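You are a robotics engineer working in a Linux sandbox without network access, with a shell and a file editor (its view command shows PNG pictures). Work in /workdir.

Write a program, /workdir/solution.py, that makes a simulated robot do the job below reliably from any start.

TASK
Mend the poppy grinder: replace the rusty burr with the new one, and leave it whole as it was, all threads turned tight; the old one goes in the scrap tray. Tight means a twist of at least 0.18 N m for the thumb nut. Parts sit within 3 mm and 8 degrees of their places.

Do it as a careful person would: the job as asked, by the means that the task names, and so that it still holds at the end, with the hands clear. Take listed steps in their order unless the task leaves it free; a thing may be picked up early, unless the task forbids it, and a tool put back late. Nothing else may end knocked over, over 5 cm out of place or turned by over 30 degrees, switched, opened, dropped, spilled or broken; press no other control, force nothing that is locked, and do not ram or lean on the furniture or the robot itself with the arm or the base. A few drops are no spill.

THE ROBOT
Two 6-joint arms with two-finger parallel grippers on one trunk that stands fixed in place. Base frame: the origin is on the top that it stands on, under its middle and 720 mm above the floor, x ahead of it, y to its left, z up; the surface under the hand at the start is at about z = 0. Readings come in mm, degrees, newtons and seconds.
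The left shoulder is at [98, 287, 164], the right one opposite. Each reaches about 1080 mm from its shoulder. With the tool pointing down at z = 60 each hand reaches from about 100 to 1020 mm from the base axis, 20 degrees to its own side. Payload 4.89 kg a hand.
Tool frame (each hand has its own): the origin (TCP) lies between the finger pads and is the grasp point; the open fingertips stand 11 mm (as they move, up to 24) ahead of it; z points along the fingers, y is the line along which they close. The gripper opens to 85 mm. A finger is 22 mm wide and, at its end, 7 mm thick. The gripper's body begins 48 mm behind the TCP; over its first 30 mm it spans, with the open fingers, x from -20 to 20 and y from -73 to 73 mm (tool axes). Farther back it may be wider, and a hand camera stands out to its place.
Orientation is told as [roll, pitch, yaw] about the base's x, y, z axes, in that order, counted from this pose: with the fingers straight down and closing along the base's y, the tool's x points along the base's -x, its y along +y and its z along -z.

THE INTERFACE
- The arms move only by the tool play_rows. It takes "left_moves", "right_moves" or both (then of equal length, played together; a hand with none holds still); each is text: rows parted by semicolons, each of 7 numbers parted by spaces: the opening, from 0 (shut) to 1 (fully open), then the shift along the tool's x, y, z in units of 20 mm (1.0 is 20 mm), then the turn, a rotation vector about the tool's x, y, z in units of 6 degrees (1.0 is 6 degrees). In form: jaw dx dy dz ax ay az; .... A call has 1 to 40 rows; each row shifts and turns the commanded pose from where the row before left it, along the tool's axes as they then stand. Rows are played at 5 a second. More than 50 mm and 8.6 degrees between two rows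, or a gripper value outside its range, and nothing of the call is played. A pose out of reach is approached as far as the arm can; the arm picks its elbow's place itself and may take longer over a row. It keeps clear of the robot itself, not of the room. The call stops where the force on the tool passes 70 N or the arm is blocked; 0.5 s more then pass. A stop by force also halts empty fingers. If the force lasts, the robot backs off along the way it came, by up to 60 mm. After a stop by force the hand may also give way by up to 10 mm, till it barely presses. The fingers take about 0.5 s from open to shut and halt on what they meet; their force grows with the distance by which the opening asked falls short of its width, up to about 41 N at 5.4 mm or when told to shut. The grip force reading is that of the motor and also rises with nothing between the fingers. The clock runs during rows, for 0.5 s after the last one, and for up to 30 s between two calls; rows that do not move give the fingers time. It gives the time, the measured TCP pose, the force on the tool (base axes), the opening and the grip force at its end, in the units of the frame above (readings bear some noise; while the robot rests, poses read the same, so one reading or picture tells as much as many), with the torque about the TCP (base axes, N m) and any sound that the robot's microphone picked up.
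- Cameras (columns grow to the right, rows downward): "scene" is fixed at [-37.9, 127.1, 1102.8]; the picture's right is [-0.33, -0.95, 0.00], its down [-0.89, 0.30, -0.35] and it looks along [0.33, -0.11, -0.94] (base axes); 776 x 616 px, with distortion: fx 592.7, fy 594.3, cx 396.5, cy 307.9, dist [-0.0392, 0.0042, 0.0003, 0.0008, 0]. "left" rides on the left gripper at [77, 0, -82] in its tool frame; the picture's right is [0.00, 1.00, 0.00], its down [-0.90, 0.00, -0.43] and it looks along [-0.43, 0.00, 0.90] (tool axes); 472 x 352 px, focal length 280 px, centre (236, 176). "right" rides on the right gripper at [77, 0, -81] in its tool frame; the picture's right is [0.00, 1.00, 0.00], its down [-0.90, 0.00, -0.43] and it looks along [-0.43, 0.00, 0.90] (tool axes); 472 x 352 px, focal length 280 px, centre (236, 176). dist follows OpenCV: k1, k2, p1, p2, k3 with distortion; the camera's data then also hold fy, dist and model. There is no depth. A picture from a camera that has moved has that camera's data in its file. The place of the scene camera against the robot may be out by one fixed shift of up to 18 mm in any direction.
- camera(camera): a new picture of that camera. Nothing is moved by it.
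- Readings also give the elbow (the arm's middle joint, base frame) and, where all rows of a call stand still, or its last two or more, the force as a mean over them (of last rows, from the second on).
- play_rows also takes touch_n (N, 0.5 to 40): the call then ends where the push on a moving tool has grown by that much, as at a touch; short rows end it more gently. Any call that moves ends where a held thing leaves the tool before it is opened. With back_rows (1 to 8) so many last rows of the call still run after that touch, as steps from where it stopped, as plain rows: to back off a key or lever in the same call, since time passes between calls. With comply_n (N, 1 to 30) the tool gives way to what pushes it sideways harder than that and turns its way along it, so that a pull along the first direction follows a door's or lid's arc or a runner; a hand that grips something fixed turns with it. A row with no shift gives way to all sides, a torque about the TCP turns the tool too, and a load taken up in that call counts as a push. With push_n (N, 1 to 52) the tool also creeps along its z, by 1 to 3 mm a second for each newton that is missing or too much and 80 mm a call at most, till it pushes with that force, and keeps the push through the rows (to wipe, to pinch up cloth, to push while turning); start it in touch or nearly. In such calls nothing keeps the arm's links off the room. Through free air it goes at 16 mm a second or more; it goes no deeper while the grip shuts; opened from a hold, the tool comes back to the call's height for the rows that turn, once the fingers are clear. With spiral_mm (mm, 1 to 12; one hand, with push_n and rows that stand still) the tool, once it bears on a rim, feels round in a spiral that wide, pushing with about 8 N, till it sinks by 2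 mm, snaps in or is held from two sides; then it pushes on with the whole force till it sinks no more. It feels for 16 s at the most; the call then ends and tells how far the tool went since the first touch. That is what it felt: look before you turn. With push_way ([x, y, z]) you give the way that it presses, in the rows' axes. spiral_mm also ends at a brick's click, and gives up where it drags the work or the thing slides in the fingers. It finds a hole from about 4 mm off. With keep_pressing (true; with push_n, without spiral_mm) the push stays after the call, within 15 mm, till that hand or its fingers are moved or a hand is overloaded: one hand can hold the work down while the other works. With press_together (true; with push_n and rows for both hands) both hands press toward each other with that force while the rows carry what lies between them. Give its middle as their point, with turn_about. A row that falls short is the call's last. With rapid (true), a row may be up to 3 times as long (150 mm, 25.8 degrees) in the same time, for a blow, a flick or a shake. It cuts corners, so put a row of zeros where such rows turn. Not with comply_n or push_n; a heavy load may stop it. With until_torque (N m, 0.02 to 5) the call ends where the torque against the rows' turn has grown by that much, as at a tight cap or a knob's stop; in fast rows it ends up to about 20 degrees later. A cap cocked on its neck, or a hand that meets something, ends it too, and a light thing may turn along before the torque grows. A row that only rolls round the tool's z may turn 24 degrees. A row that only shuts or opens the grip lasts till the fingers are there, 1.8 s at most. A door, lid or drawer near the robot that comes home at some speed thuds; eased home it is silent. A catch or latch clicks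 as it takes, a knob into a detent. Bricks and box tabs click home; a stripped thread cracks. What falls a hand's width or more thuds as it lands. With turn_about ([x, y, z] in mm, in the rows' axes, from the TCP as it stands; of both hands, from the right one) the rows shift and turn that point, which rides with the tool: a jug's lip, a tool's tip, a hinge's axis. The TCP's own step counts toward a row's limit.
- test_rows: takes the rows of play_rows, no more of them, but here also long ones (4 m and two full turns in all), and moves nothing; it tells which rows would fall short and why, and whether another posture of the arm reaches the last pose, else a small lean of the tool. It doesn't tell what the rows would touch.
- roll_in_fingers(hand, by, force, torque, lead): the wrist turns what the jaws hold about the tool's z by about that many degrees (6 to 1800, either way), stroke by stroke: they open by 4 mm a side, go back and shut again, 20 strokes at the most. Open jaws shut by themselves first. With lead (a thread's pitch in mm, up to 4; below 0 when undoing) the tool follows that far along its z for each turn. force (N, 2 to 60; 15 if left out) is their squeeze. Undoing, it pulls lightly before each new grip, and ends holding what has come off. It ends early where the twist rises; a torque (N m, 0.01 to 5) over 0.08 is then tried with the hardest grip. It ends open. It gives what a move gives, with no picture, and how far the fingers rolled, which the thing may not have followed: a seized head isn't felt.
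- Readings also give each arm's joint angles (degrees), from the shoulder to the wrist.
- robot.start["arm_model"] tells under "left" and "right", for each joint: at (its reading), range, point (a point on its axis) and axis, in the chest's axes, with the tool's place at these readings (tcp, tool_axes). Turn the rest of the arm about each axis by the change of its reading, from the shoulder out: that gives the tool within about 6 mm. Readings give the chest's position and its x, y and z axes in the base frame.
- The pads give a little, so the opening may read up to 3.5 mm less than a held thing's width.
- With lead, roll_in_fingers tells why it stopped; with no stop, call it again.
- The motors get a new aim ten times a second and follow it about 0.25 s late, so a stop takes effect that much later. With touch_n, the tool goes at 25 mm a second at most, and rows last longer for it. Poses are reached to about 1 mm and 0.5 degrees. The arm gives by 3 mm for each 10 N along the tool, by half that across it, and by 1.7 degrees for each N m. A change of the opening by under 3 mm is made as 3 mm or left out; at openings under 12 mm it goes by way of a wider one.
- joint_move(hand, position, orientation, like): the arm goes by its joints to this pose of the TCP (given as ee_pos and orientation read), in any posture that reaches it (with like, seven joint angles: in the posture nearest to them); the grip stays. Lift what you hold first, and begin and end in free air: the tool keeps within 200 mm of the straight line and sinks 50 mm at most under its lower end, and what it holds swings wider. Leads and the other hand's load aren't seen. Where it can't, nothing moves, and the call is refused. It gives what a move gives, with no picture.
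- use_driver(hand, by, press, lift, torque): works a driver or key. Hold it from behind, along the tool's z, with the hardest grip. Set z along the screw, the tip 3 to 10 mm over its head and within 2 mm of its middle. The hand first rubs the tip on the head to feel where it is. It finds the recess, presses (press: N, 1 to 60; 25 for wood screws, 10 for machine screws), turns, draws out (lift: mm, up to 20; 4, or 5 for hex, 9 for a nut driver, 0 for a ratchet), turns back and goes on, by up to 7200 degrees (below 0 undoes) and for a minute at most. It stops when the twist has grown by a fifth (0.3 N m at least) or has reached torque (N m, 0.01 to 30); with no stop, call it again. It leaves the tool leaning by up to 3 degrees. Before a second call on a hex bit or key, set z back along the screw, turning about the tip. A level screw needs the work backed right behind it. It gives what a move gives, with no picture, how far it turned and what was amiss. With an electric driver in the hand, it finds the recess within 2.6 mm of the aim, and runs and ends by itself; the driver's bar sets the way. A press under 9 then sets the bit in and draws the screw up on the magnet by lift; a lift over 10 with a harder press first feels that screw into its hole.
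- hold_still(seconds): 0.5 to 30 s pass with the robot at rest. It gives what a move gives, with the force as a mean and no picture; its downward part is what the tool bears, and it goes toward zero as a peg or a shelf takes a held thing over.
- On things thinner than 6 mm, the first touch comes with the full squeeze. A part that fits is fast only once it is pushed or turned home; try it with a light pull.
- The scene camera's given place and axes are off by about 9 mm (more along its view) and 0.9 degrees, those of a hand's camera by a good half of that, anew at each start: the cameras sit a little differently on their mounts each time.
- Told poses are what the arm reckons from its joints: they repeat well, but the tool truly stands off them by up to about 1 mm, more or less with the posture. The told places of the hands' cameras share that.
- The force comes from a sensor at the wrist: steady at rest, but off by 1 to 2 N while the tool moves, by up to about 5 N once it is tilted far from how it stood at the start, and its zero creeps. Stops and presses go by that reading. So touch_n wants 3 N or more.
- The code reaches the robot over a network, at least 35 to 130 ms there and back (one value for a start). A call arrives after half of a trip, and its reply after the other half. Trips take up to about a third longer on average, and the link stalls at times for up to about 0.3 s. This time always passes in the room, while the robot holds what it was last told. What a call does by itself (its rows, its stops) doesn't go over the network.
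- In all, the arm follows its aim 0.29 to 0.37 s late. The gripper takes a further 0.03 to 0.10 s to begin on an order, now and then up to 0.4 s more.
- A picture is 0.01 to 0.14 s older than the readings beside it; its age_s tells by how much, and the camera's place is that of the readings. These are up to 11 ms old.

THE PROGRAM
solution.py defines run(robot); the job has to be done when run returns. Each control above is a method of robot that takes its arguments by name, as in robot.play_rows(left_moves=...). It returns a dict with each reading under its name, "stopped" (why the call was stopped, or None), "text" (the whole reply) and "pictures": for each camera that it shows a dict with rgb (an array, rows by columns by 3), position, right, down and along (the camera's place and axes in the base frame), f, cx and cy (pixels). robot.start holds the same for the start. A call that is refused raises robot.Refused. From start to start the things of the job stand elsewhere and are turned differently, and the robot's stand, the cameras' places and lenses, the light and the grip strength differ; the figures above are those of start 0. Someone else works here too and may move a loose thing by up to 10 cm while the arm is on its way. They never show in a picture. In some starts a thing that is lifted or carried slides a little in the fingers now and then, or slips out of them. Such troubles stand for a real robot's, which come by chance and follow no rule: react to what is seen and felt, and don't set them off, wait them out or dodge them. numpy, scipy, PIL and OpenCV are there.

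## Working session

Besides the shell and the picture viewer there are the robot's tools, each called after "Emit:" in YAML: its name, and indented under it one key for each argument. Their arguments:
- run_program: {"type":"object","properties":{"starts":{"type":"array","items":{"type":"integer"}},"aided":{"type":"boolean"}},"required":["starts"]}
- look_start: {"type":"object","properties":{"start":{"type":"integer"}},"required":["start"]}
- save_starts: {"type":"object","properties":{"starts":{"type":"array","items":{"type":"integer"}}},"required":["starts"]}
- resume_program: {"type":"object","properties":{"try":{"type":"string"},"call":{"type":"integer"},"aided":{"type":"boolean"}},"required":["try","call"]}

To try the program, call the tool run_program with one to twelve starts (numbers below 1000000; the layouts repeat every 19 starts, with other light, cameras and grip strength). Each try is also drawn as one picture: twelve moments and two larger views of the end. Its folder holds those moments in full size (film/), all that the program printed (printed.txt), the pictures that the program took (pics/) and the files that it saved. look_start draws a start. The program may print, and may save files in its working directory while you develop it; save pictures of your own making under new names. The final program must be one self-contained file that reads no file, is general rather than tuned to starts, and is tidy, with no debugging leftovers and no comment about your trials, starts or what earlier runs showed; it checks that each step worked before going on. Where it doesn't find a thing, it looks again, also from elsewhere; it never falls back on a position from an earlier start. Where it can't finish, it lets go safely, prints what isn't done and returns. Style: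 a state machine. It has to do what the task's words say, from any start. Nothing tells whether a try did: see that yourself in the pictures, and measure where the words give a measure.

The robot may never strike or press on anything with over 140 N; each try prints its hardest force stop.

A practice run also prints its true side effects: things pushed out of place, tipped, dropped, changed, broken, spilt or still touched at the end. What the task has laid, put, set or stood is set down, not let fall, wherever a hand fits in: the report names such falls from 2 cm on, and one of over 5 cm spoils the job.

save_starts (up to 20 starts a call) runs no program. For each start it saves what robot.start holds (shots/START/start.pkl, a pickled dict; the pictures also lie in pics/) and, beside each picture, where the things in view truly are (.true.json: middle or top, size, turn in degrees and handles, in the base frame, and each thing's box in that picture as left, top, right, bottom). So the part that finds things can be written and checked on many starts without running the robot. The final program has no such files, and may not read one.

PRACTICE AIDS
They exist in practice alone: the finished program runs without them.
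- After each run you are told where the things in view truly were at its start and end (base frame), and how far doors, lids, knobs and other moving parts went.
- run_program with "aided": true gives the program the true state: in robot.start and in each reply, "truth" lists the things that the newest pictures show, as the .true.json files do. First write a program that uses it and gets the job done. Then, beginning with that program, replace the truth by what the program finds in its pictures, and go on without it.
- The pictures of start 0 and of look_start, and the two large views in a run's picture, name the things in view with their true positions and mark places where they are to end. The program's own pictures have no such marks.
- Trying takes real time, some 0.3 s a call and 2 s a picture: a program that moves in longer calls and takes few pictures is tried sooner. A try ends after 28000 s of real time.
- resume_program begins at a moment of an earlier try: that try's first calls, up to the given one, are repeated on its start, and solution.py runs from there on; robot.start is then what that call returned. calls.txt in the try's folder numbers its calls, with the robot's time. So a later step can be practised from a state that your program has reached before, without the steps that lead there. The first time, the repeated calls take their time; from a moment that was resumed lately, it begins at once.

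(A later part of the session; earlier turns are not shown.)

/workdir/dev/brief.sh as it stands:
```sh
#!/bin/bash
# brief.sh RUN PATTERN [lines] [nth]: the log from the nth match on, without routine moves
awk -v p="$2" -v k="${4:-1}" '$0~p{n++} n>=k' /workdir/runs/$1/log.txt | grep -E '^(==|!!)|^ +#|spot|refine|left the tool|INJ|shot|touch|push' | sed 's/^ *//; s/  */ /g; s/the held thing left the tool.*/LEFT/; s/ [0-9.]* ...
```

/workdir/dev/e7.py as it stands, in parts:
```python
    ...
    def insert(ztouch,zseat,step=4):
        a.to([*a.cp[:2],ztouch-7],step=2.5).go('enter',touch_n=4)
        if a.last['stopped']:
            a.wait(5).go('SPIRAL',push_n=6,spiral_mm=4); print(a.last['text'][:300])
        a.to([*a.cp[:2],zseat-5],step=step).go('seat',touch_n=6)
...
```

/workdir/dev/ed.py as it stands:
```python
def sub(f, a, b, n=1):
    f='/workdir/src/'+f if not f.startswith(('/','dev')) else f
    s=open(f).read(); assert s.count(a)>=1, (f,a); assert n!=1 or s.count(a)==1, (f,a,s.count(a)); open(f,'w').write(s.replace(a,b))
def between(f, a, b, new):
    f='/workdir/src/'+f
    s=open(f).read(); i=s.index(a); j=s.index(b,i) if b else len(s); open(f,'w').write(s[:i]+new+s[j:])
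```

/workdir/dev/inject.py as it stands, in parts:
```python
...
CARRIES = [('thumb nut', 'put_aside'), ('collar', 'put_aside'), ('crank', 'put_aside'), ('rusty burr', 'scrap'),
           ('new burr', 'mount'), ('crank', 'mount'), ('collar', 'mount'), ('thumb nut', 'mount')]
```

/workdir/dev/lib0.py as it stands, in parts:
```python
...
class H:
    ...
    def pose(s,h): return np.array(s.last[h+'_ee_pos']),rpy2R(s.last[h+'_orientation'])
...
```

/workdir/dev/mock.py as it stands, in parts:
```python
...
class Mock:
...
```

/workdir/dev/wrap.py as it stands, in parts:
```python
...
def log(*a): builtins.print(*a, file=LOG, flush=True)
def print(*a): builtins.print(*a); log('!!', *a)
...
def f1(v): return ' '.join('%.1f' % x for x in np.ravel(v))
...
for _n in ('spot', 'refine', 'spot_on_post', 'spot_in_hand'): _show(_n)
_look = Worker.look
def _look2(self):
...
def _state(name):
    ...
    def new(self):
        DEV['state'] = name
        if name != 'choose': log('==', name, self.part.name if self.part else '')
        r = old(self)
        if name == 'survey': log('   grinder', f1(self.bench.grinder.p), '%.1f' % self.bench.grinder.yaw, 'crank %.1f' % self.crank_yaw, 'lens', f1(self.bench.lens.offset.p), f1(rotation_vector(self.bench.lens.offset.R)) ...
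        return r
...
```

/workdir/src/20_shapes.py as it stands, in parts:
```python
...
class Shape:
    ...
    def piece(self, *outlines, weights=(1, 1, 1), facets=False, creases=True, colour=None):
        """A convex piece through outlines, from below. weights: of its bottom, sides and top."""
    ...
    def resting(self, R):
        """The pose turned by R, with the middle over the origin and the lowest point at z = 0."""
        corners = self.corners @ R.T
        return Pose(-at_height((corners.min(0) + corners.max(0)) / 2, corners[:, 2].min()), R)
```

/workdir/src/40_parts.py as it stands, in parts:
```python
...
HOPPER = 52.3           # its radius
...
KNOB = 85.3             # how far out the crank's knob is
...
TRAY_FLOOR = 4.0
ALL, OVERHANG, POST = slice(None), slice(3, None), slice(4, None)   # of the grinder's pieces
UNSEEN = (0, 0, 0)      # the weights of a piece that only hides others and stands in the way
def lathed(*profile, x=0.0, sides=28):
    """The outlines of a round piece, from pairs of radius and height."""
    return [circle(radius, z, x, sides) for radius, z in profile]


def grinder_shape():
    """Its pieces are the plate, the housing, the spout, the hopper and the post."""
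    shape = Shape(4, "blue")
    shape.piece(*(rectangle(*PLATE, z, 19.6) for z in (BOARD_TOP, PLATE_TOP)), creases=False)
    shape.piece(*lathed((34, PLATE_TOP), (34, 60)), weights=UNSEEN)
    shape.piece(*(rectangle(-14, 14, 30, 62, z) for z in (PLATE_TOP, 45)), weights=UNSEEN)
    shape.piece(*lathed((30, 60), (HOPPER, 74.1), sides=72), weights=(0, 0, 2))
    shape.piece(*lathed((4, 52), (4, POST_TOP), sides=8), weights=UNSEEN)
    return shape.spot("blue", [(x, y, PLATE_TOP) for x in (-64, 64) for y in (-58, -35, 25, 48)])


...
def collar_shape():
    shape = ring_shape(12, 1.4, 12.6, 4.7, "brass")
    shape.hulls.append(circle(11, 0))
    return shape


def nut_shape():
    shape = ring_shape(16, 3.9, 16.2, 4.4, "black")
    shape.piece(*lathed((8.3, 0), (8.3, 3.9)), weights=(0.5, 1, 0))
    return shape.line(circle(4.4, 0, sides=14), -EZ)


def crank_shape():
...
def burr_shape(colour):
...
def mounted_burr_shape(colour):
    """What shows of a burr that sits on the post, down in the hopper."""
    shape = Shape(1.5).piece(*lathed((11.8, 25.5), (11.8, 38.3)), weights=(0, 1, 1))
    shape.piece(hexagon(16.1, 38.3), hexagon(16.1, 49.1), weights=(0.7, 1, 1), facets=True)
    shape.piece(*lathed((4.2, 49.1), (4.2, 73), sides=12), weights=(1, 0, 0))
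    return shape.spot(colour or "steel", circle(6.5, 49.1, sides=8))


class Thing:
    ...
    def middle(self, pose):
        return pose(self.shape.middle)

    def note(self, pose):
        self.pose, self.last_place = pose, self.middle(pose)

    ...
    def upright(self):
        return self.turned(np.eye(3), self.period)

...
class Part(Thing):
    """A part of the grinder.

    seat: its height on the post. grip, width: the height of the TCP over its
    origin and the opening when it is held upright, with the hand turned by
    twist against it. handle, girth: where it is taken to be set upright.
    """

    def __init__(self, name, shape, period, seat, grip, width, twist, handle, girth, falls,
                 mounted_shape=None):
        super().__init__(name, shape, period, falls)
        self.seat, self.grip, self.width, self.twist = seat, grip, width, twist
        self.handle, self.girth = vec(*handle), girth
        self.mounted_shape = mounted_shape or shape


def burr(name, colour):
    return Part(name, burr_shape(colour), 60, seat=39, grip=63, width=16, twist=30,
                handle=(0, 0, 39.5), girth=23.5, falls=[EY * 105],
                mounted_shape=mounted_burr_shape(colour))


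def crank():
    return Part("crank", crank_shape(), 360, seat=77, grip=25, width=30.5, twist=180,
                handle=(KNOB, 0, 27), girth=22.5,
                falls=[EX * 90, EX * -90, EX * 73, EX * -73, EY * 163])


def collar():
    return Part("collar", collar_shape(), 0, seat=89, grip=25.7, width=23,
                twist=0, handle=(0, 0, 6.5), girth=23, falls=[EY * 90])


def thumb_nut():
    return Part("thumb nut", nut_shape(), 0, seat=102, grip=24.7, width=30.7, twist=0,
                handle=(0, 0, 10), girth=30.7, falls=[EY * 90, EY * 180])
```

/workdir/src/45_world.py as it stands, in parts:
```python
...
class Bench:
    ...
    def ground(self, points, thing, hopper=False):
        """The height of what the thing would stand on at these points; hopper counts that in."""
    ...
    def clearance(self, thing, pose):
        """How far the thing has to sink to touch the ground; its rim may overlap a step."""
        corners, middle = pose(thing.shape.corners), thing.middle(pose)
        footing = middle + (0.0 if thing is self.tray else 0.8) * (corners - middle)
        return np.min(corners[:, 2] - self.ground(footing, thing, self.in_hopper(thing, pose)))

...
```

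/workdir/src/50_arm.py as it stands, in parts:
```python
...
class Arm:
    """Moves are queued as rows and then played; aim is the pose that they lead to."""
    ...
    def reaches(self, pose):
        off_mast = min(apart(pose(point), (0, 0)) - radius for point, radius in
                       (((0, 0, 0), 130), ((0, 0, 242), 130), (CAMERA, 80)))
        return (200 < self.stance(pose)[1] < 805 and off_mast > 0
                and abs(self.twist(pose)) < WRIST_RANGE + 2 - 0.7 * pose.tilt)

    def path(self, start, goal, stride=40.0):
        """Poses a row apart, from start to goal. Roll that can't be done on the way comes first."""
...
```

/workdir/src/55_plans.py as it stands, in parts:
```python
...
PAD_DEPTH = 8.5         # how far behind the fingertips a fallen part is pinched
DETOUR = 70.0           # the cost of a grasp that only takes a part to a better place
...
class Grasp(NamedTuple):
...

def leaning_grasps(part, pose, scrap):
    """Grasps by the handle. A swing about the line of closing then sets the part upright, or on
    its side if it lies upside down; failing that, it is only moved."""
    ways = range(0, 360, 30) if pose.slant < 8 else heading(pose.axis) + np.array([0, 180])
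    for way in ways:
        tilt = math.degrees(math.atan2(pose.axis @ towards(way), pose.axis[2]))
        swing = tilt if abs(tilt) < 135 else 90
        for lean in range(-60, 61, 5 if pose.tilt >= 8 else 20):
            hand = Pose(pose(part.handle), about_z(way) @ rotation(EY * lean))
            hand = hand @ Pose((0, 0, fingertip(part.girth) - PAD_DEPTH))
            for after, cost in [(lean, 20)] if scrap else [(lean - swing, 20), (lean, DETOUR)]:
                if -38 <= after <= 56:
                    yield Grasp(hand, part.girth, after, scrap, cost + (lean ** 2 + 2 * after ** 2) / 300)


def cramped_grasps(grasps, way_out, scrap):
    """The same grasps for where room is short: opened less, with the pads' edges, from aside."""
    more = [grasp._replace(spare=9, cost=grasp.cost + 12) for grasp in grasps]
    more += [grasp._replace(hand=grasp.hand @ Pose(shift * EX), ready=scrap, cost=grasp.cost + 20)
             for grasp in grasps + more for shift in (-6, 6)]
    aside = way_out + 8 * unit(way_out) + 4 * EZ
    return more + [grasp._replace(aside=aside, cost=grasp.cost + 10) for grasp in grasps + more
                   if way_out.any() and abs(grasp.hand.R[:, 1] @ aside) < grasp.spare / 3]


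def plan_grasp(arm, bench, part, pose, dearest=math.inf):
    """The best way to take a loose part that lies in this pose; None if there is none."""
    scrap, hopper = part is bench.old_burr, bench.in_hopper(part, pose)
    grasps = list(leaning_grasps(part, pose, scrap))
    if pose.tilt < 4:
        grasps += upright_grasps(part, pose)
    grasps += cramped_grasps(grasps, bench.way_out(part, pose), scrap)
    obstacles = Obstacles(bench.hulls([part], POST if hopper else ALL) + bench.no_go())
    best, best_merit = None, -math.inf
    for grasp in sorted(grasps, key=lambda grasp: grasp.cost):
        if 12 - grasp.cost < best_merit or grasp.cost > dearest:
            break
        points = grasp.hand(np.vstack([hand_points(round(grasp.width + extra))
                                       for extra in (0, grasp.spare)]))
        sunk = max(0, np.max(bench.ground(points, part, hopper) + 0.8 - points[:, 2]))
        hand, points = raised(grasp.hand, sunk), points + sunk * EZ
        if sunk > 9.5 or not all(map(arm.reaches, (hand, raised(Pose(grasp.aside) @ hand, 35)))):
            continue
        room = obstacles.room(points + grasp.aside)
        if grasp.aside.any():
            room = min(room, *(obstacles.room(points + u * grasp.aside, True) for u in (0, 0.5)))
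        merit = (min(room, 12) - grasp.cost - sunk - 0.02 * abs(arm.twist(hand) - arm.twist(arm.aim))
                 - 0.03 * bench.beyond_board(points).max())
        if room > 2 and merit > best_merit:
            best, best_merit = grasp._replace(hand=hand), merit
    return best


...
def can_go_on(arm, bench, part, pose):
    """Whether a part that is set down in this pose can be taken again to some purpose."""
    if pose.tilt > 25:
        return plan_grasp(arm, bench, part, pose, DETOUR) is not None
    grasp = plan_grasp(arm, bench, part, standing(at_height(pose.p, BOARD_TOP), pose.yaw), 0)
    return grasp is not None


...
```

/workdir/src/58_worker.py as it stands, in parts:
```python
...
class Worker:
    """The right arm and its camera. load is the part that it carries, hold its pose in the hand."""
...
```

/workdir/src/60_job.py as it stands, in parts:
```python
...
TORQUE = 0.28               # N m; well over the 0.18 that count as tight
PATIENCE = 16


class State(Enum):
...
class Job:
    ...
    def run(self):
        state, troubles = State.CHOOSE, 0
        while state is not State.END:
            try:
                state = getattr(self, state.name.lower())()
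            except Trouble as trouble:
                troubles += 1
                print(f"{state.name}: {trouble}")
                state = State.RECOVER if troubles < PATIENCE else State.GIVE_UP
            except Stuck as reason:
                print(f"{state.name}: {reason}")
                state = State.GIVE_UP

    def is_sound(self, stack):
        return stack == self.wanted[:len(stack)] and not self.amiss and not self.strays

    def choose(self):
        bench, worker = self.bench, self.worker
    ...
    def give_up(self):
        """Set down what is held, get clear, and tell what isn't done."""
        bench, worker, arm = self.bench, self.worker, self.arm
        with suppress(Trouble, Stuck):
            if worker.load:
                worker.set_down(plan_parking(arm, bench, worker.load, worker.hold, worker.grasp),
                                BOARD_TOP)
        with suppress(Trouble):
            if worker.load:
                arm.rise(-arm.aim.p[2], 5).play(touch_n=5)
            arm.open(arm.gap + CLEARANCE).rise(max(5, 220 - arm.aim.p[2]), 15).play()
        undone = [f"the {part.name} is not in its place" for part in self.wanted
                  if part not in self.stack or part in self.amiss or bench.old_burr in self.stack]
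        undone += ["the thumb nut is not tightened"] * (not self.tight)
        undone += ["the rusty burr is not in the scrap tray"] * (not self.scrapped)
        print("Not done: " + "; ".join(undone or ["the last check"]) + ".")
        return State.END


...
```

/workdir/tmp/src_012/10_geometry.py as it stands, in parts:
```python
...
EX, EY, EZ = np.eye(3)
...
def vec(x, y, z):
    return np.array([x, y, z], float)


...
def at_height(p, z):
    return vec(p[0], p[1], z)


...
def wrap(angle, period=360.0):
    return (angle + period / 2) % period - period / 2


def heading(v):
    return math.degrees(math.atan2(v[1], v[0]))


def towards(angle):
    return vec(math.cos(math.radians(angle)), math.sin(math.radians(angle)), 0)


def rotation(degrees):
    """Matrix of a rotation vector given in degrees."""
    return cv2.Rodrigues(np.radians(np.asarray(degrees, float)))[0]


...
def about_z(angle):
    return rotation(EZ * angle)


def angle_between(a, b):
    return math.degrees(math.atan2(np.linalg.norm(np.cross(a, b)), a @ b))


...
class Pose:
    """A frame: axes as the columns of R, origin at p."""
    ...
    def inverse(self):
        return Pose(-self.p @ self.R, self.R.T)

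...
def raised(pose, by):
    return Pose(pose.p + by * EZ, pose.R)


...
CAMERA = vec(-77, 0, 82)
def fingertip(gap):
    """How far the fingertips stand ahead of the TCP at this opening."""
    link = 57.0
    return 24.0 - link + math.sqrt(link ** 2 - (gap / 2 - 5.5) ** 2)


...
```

```bash
cd /workdir && cat > tmp/g1.py <<'EOF'
import sys,time; sys.path.insert(0,'dev')
from mock import *
rng=np.random.default_rng(int(sys.argv[1]))
L=[(0,(240,40),-94,(-125,158)),(10,(293,156),-90,(-155,170)),(14,(159,36),-93,(-219,106))]
import collections
res=collections.defaultdict(list)
def inside(shape,pose,pts):
    q=pose.inverse()(pts)
    return any(((q@n.T-o).max(1)<-0.5).any() for n,o in shape.solids)
for it in range(int(sys.argv[2])):
    k,post,g,tray=L[it%3]; m=Mock(k,post,g,tray,(-170,60)); b=m.b; b.tray.note(m.P['scrap tray']); arm=Arm(m,'right')
    part=[b.new_burr,b.crank,b.collar,b.nut][rng.integers(4)]
    if part is not b.new_burr: b.new_burr.note(m.G@Pose((0,0,39)))
    hop=part is not b.crank and rng.random()<0.25
    while True:
        a=rng.uniform(0,360)
        if hop:
            if part is b.new_burr: tilt,r=[(20,20),(30,22),(75,28),(100,28)][rng.integers(4)]
            else: tilt,r=(rng.choice([30,40,150,90]),rng.uniform(24,30))
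            off=rng.choice([0,90]) if tilt in(90,75,100) else 0
            if tilt==150: off=180
            R=about_z(a+180+off)@rotation(EY*tilt); pose=Pose(m.G.p+r*towards(a))@part.shape.resting(R)
            c=pose(part.shape.corners); pose=raised(pose,np.max(b.ground(c,part,True)-c[:,2])); kind='hop%d/%d'%(tilt,off); break
        falls=[np.zeros(3)]+list(part.falls); f=falls[rng.integers(len(falls))]
        p=m.G.p+rng.uniform(45,140)*towards(a); pose=Pose(at_height(p,b.ground(p,part)))@part.shape.resting(about_z(rng.uniform(0,360))@rotation(f))
        kind='t%d'%round(pose.tilt); c=pose(part.shape.corners)
        dense=np.vstack([c]+[(pose(h)+pose(h)[::-1])/2 for h in part.shape.hulls])
        if not inside(b.body,m.G,dense) and np.ptp(b.ground(c[c[:,2]<c[:,2].min()+2],part))<1 and abs(b.clearance(part,pose))<1: break
    t0=time.process_time(); gr=plan_grasp(arm,b,part,pose)
    res[part.name,kind].append((gr is not None,time.process_time()-t0))
    if gr is None and len(sys.argv)>3: print(part.name,kind,k,m.G.inverse()(part.middle(pose)).round(),'axis',round(heading(m.G.R.T@pose.axis)))
for k in sorted(res): a=np.array(res[k],float); print(k,'%d/%d'%(a[:,0].sum(),len(a)),'max cpu %.1f'%a[:,1].max())
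EOF
export OMP_NUM_THREADS=1; (timeout 500 python3 tmp/g1.py 1 150 v > tmp/g1a.txt & timeout 500 python3 tmp/g1.py 2 150 v > tmp/g1b.txt; wait); cat tmp/g1a.txt; grep -v cpu tmp/g1b.txt
```

```text
crank t163 0 [-111.  -55.   46.] axis -119
crank t163 0 [ 64. -87.  34.] axis 65
collar t90 14 [  29. -133.   12.] axis -122
crank t73 14 [-51. -62.  46.] axis 4
crank t73 14 [ -5. -64.  46.] axis 25
new burr t105 14 [  61. -115.   16.] axis 149
new burr t0 0 [  40. -130.   25.] axis 0
crank t90 14 [ -26. -123.   15.] axis -157
thumb nut t180 10 [ 26. -44.  34.] axis 109
thumb nut t180 14 [ 38. -39.  34.] axis -95
thumb nut t90 14 [ 66. -11.  42.] axis -151
thumb nut t90 0 [ 39. -38.  42.] axis 170
crank t163 14 [-34. -49.  59.] axis -67
crank t73 14 [-41. -13.  46.] axis 62
thumb nut t180 0 [  34. -124.    8.] axis 169
thumb nut hop90/90 14 [25.  9. 82.] axis -72
crank t73 0 [-113.   84.   32.] axis 172
collar t90 0 [  4. -54.  38.] axis 61
crank t90 14 [   3. -114.   15.] axis 124
collar t90 14 [  56. -119.   12.] axis 43
new burr t105 14 [  29. -125.   16.] axis 85
crank t163 10 [ 57. -16.  59.] axis 40
crank t90 0 [-13.  40.  41.] axis -43
thumb nut t180 10 [-35.  43.  34.] axis -74
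crank t73 14 [50.  2. 46.] axis -143
thumb nut t90 0 [-11. -51.  42.] axis 150
crank t90 14 [ -46. -109.   15.] axis -80
new burr t105 0 [  77. -106.   16.] axis -85
thumb nut t0 0 [-53. -15.  34.] axis 0
collar t90 0 [-10.  93.  24.] axis -5
new burr t105 14 [ 0. 85. 28.] axis -41
thumb nut hop90/90 10 [ 22. -16.  82.] axis -130
thumb nut t180 14 [ 45. -45.  34.] axis -142
new burr t105 10 [-41.  37.  42.] axis 37
thumb nut t90 14 [-21. -59.  42.] axis 106
('collar', 'hop150/180') 2/2 max cpu 0.1
('collar', 'hop30/0') 2/2 max cpu 0.1
('collar', 'hop40/0') 4/4 max cpu 0.1
('collar', 'hop90/0') 1/1 max cpu 0.0
('collar', 't0') 13/13 max cpu 1.6
('collar', 't90') 6/10 max cpu 1.0
('crank', 't0') 7/7 max cpu 0.0
('crank', 't163') 7/11 max cpu 1.1
('crank', 't73') 5/10 max cpu 2.7
('crank', 't90') 7/11 max cpu 1.3
('new burr', 'hop100/0') 1/1 max cpu 0.0
('new burr', 'hop100/90') 1/1 max cpu 0.1
('new burr', 'hop20/0') 2/2 max cpu 0.0
('new burr', 'hop30/0') 3/3 max cpu 0.0
('new burr', 't0') 9/10 max cpu 0.1
('new burr', 't105') 16/21 max cpu 0.8
('thumb nut', 'hop150/180') 2/2 max cpu 0.0
('thumb nut', 'hop30/0') 3/3 max cpu 0.1
('thumb nut', 'hop40/0') 1/1 max cpu 0.1
('thumb nut', 'hop90/0') 3/3 max cpu 0.0
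('thumb nut', 'hop90/90') 0/2 max cpu 0.7
('thumb nut', 't0') 7/8 max cpu 2.6
('thumb nut', 't180') 7/12 max cpu 5.5
('thumb nut', 't90') 6/10 max cpu 0.6
new burr t0 14 [ -57. -124.   25.] axis 0
new burr t105 14 [ 17. -51.  42.] axis -160
crank t73 0 [ 6. 87. 32.] axis -61
collar t0 14 [ 32. -37.  32.] axis 0
collar t90 0 [ -13. -104.   12.] axis -17
crank t163 14 [-68. -12.  59.] axis -115
crank t163 10 [-31.  92.  46.] axis -177
thumb nut hop90/90 0 [ -8. -26.  82.] axis 159
thumb nut hop90/90 10 [  9. -26.  83.] axis -164
collar hop90/90 14 [29.  2. 79.] axis -86
collar t90 0 [ 47. -24.  38.] axis -59
crank t163 10 [ 21. -43.  59.] axis 6
thumb nut hop90/90 14 [22. 16. 82.] axis -57
collar t0 14 [ 97. -94.   6.] axis 0
collar t90 0 [54. 10. 38.] axis 110
collar t0 14 [ 84. -93.   6.] axis 0
collar t90 10 [ 54. -40.  38.] axis 52
new burr t105 14 [ 58. -25.  42.] axis 69
thumb nut t180 14 [ 38. -39.  34.] axis -117
thumb nut t90 0 [  50. -131.   16.] axis 88
thumb nut t180 14 [  17. -137.    8.] axis -7
crank t90 14 [-50.  14.  41.] axis -3
new burr t0 14 [   1. -114.   25.] axis 0
crank t0 14 [ -16. -113.   19.] axis 0
thumb nut t90 14 [34. 31. 42.] axis 66
collar hop90/90 10 [27. 12. 79.] axis -67
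crank t0 14 [  73. -111.   19.] axis 0
crank t90 14 [   8. -127.   15.] axis -111
crank t0 14 [ -13. -113.   19.] axis 0
thumb nut t90 14 [ 65. -30.  42.] axis 113
```

```bash
cd /workdir && python3 - <<'EOF'
import sys; sys.path.insert(0,'dev')
from ed import *
sub('40_parts.py','''    shape.piece(*lathed((30, 60), (HOPPER, 74.1), sides=72), weights=(0, 0, 2))
''','''    shape.piece(*lathed((34, 60), (43, 67)), weights=UNSEEN)
    shape.piece(*lathed((43, 67), (HOPPER, 74.1), sides=72), weights=(0, 0, 2))
''')
sub('40_parts.py','slice(3, None), slice(4, None)','slice(3, None), slice(-1, None)')
sub('40_parts.py','the spout, the hopper and the post','the spout, two for the hopper, and the post')
between('40_parts.py','    twist against it. handle','def thumb_nut','''    twist against it. handle, girth: where it is taken to be set upright.
    pinches: other places to take it by, each with its line of closing and width.
    """

    def __init__(self, name, shape, period, seat, grip, width, twist, handle, girth, falls, pinches,
                 mounted_shape=None):
        super().__init__(name, shape, period, falls)
        self.seat, self.grip, self.width, self.twist = seat, grip, width, twist
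        self.handle, self.girth, self.pinches = vec(*handle), girth, pinches
        self.mounted_shape = mounted_shape or shape


def burr(name, colour):
    return Part(name, burr_shape(colour), 60, seat=39, grip=63, width=16, twist=30,
                handle=(0, 0, 39.5), girth=23.5, falls=[EY * 105],
                pinches=[((0, 0, 24.5), EZ, 48.5)], mounted_shape=mounted_burr_shape(colour))


def crank():
    return Part("crank", crank_shape(), 360, seat=77, grip=25, width=30.5, twist=180,
                handle=(KNOB, 0, 27), girth=22.5,
                falls=[EX * 90, EX * -90, EX * 73, EX * -73, EY * 163],
                pinches=[((0, 0, 6), EZ, 12), ((0, 0, 6), EY, 30.5), ((45, 0, 8), EZ, 5),
                         ((45, 0, 8), EY, 12.5)])


def collar():
    return Part("collar", collar_shape(), 0, seat=89, grip=25.7, width=23, twist=0,
                handle=(0, 0, 6.5), girth=23, falls=[EY * 90], pinches=[((0, 0, 6.5), EZ, 12.3)])


''')
between('40_parts.py','def thumb_nut',None,'''def thumb_nut():
    return Part("thumb nut", nut_shape(), 0, seat=102, grip=24.7, width=30.7, twist=0,
                handle=(0, 0, 10), girth=30.7, falls=[EY * 90, EY * 180],
                pinches=[((0, 0, 8), EZ, 15.7)])


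''')
sub('55_plans.py','''            hand = Pose(pose(part.handle), about_z(way) @ rotation(EY * lean))
            hand = hand @ Pose((0, 0, fingertip(part.girth) - PAD_DEPTH))
''','''            hand = pinching(pose(part.handle), about_z(way) @ rotation(EY * lean), part.girth)
''')
sub('55_plans.py','def leaning_grasps(','''def pinching(point, R, width):
    """The pose in which a hand that is turned by R has this point between its pads."""
    return Pose(point, R) @ Pose((0, 0, fingertip(width) - PAD_DEPTH))


def leaning_grasps(''')
sub('55_plans.py','def cramped_grasps(','''def makeshift_grasps(part, pose, scrap):
    """Grasps by the part's other faces, which only serve to move it."""
    for point, across, width in part.pinches:
        for line in (pose.R @ across, -pose.R @ across):
            slope = 90 - angle_between(line, EZ)
            for lean in range(-35, 56, 15) if abs(slope) < 25 else ():
                R = about_z(heading(line) - 90) @ rotation(EX * slope) @ rotation(EY * lean)
                yield Grasp(pinching(pose(point), R, width), width, lean, scrap,
                            DETOUR + 5 + lean ** 2 / 100)


def cramped_grasps(''')
sub('55_plans.py','grasps = list(leaning_grasps(part, pose, scrap))','grasps = [*leaning_grasps(part, pose, scrap), *makeshift_grasps(part, pose, scrap)]')
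sub('55_plans.py','grasp.cost > dearest','grasp.cost >= dearest')
sub('55_plans.py','pose.yaw), 0)\n    return grasp is not None','pose.yaw), 1)\n    return grasp is not None')
sub('50_arm.py','(((0, 0, 0), 130), ((0, 0, 242), 130), (CAMERA, 80)))','(((0, 0, 0), 95), ((0, 0, 60), 120), ((0, 0, 242), 130), (CAMERA, 80)))')
EOF
sed -i 's/if not inside(b.body,m.G,dense) and/if min(apart(q,(0,0)) for q in c)>60 and not inside(b.body,m.G,dense) and/' tmp/g1.py
export OMP_NUM_THREADS=1; (timeout 500 python3 tmp/g1.py 1 150 v > tmp/g1a.txt & timeout 500 python3 tmp/g1.py 2 150 v > tmp/g1b.txt; wait); grep -hv cpu tmp/g1a.txt tmp/g1b.txt | sort | paste - - ; grep -h cpu tmp/g1?.txt | awk '{print $NF}' | sort -n | tail -2
```

```text
collar t0 14 [ 32. -37.  32.] axis 0	collar t0 14 [ 84. -93.   6.] axis 0
collar t0 14 [ 97. -94.   6.] axis 0	collar t90 0 [  4. -54.  38.] axis 61
collar t90 0 [ 47. -24.  38.] axis -59	collar t90 0 [59. 16. 38.] axis 131
collar t90 10 [-0. 73. 24.] axis -71	collar t90 14 [ -9. -62.  38.] axis 176
crank t73 14 [-41. -13.  46.] axis 62	new burr t0 14 [-47. -34.  50.] axis 0
new burr t105 10 [-41.  37.  42.] axis 37	new burr t105 14 [ 0. 85. 28.] axis -41
new burr t105 14 [ 17. -51.  42.] axis -160	thumb nut t0 0 [54. 11. 34.] axis 0
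thumb nut t0 14 [-14. -61.  34.] axis 0	thumb nut t180 14 [ 38. -39.  34.] axis -117
thumb nut t180 14 [ 38. -39.  34.] axis -95	thumb nut t180 14 [ 45. -45.  34.] axis -142
thumb nut t180 14 [-28. -52.  34.] axis 39	thumb nut t90 0 [ 39. -38.  42.] axis 170
thumb nut t90 10 [36. 29. 42.] axis 63	thumb nut t90 14 [ 66. -11.  42.] axis -151
thumb nut t90 14 [-21. -59.  42.] axis 106	
3.6
3.8
```

```bash
cd /workdir && python3 - <<'EOF'
import sys; sys.path.insert(0,'dev')
from ed import *
sub('60_job.py','''            except Trouble as trouble:
                troubles += 1
                print(f"{state.name}: {trouble}")
                state = State.RECOVER if troubles < PATIENCE else State.GIVE_UP
            except Stuck as reason:
                print(f"{state.name}: {reason}")
                state = State.GIVE_UP
''','''            except Stuck as reason:
                print(f"{state.name}: {reason}")
                state = State.GIVE_UP
            except (Trouble, *MISHAPS) as trouble:
                troubles += 1
                print(f"{state.name}: {trouble}")
                state = State.RECOVER if troubles < PATIENCE else State.GIVE_UP
''')
sub('60_job.py','PATIENCE = 16\n','PATIENCE = 16               # troubles, before the job is given up\nMISHAPS = (ArithmeticError, LookupError, RuntimeError, ValueError, cv2.error)   # of the numerics\n')
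sub('60_job.py','with suppress(Trouble, Stuck):','with suppress(Trouble, Stuck, *MISHAPS):')
sub('dev/wrap.py','        r = old(self)\n','''        try: r = old(self)
        except (Trouble, Stuck): raise
        except Exception: log('!! EXC', traceback.format_exc()); raise
''')
sub('dev/wrap.py','_look = Worker.look','''_grip = Worker.grip
def _grip2(self, part, g):
    if g.cost: log('       grasp', part.name, 'w %.0f lean %.0f->%.0f cost %.0f spare %.0f aside %s' % (g.width, g.hand.tilt, g.lean, g.cost, g.spare, f1(g.aside)))
    return _grip(self, part, g)
Worker.grip = _grip2
_look = Worker.look''')
EOF
sed -i "s/grep -E '^(==|!!)|^ +#|spot|refine/grep -E '^(==|!!)|^ +#|grasp|spot|refine/" dev/brief.sh
cat > dev/plan_hop.py <<'EOF'
SALT = 1
def make_plan(rng):
    ks = rng.choice(8, 3, replace=False)
    return {CARRIES[k]: mode for k, mode in zip(ks, ('hopper', 'hopper', 'any'))}
EOF
python3 dev/mock.py 2>&1 | grep -c Done; dev/build.sh dev/wrap.py dev/inject.py dev/plan_hop.py
```

```text
4
2140 solution.py
```

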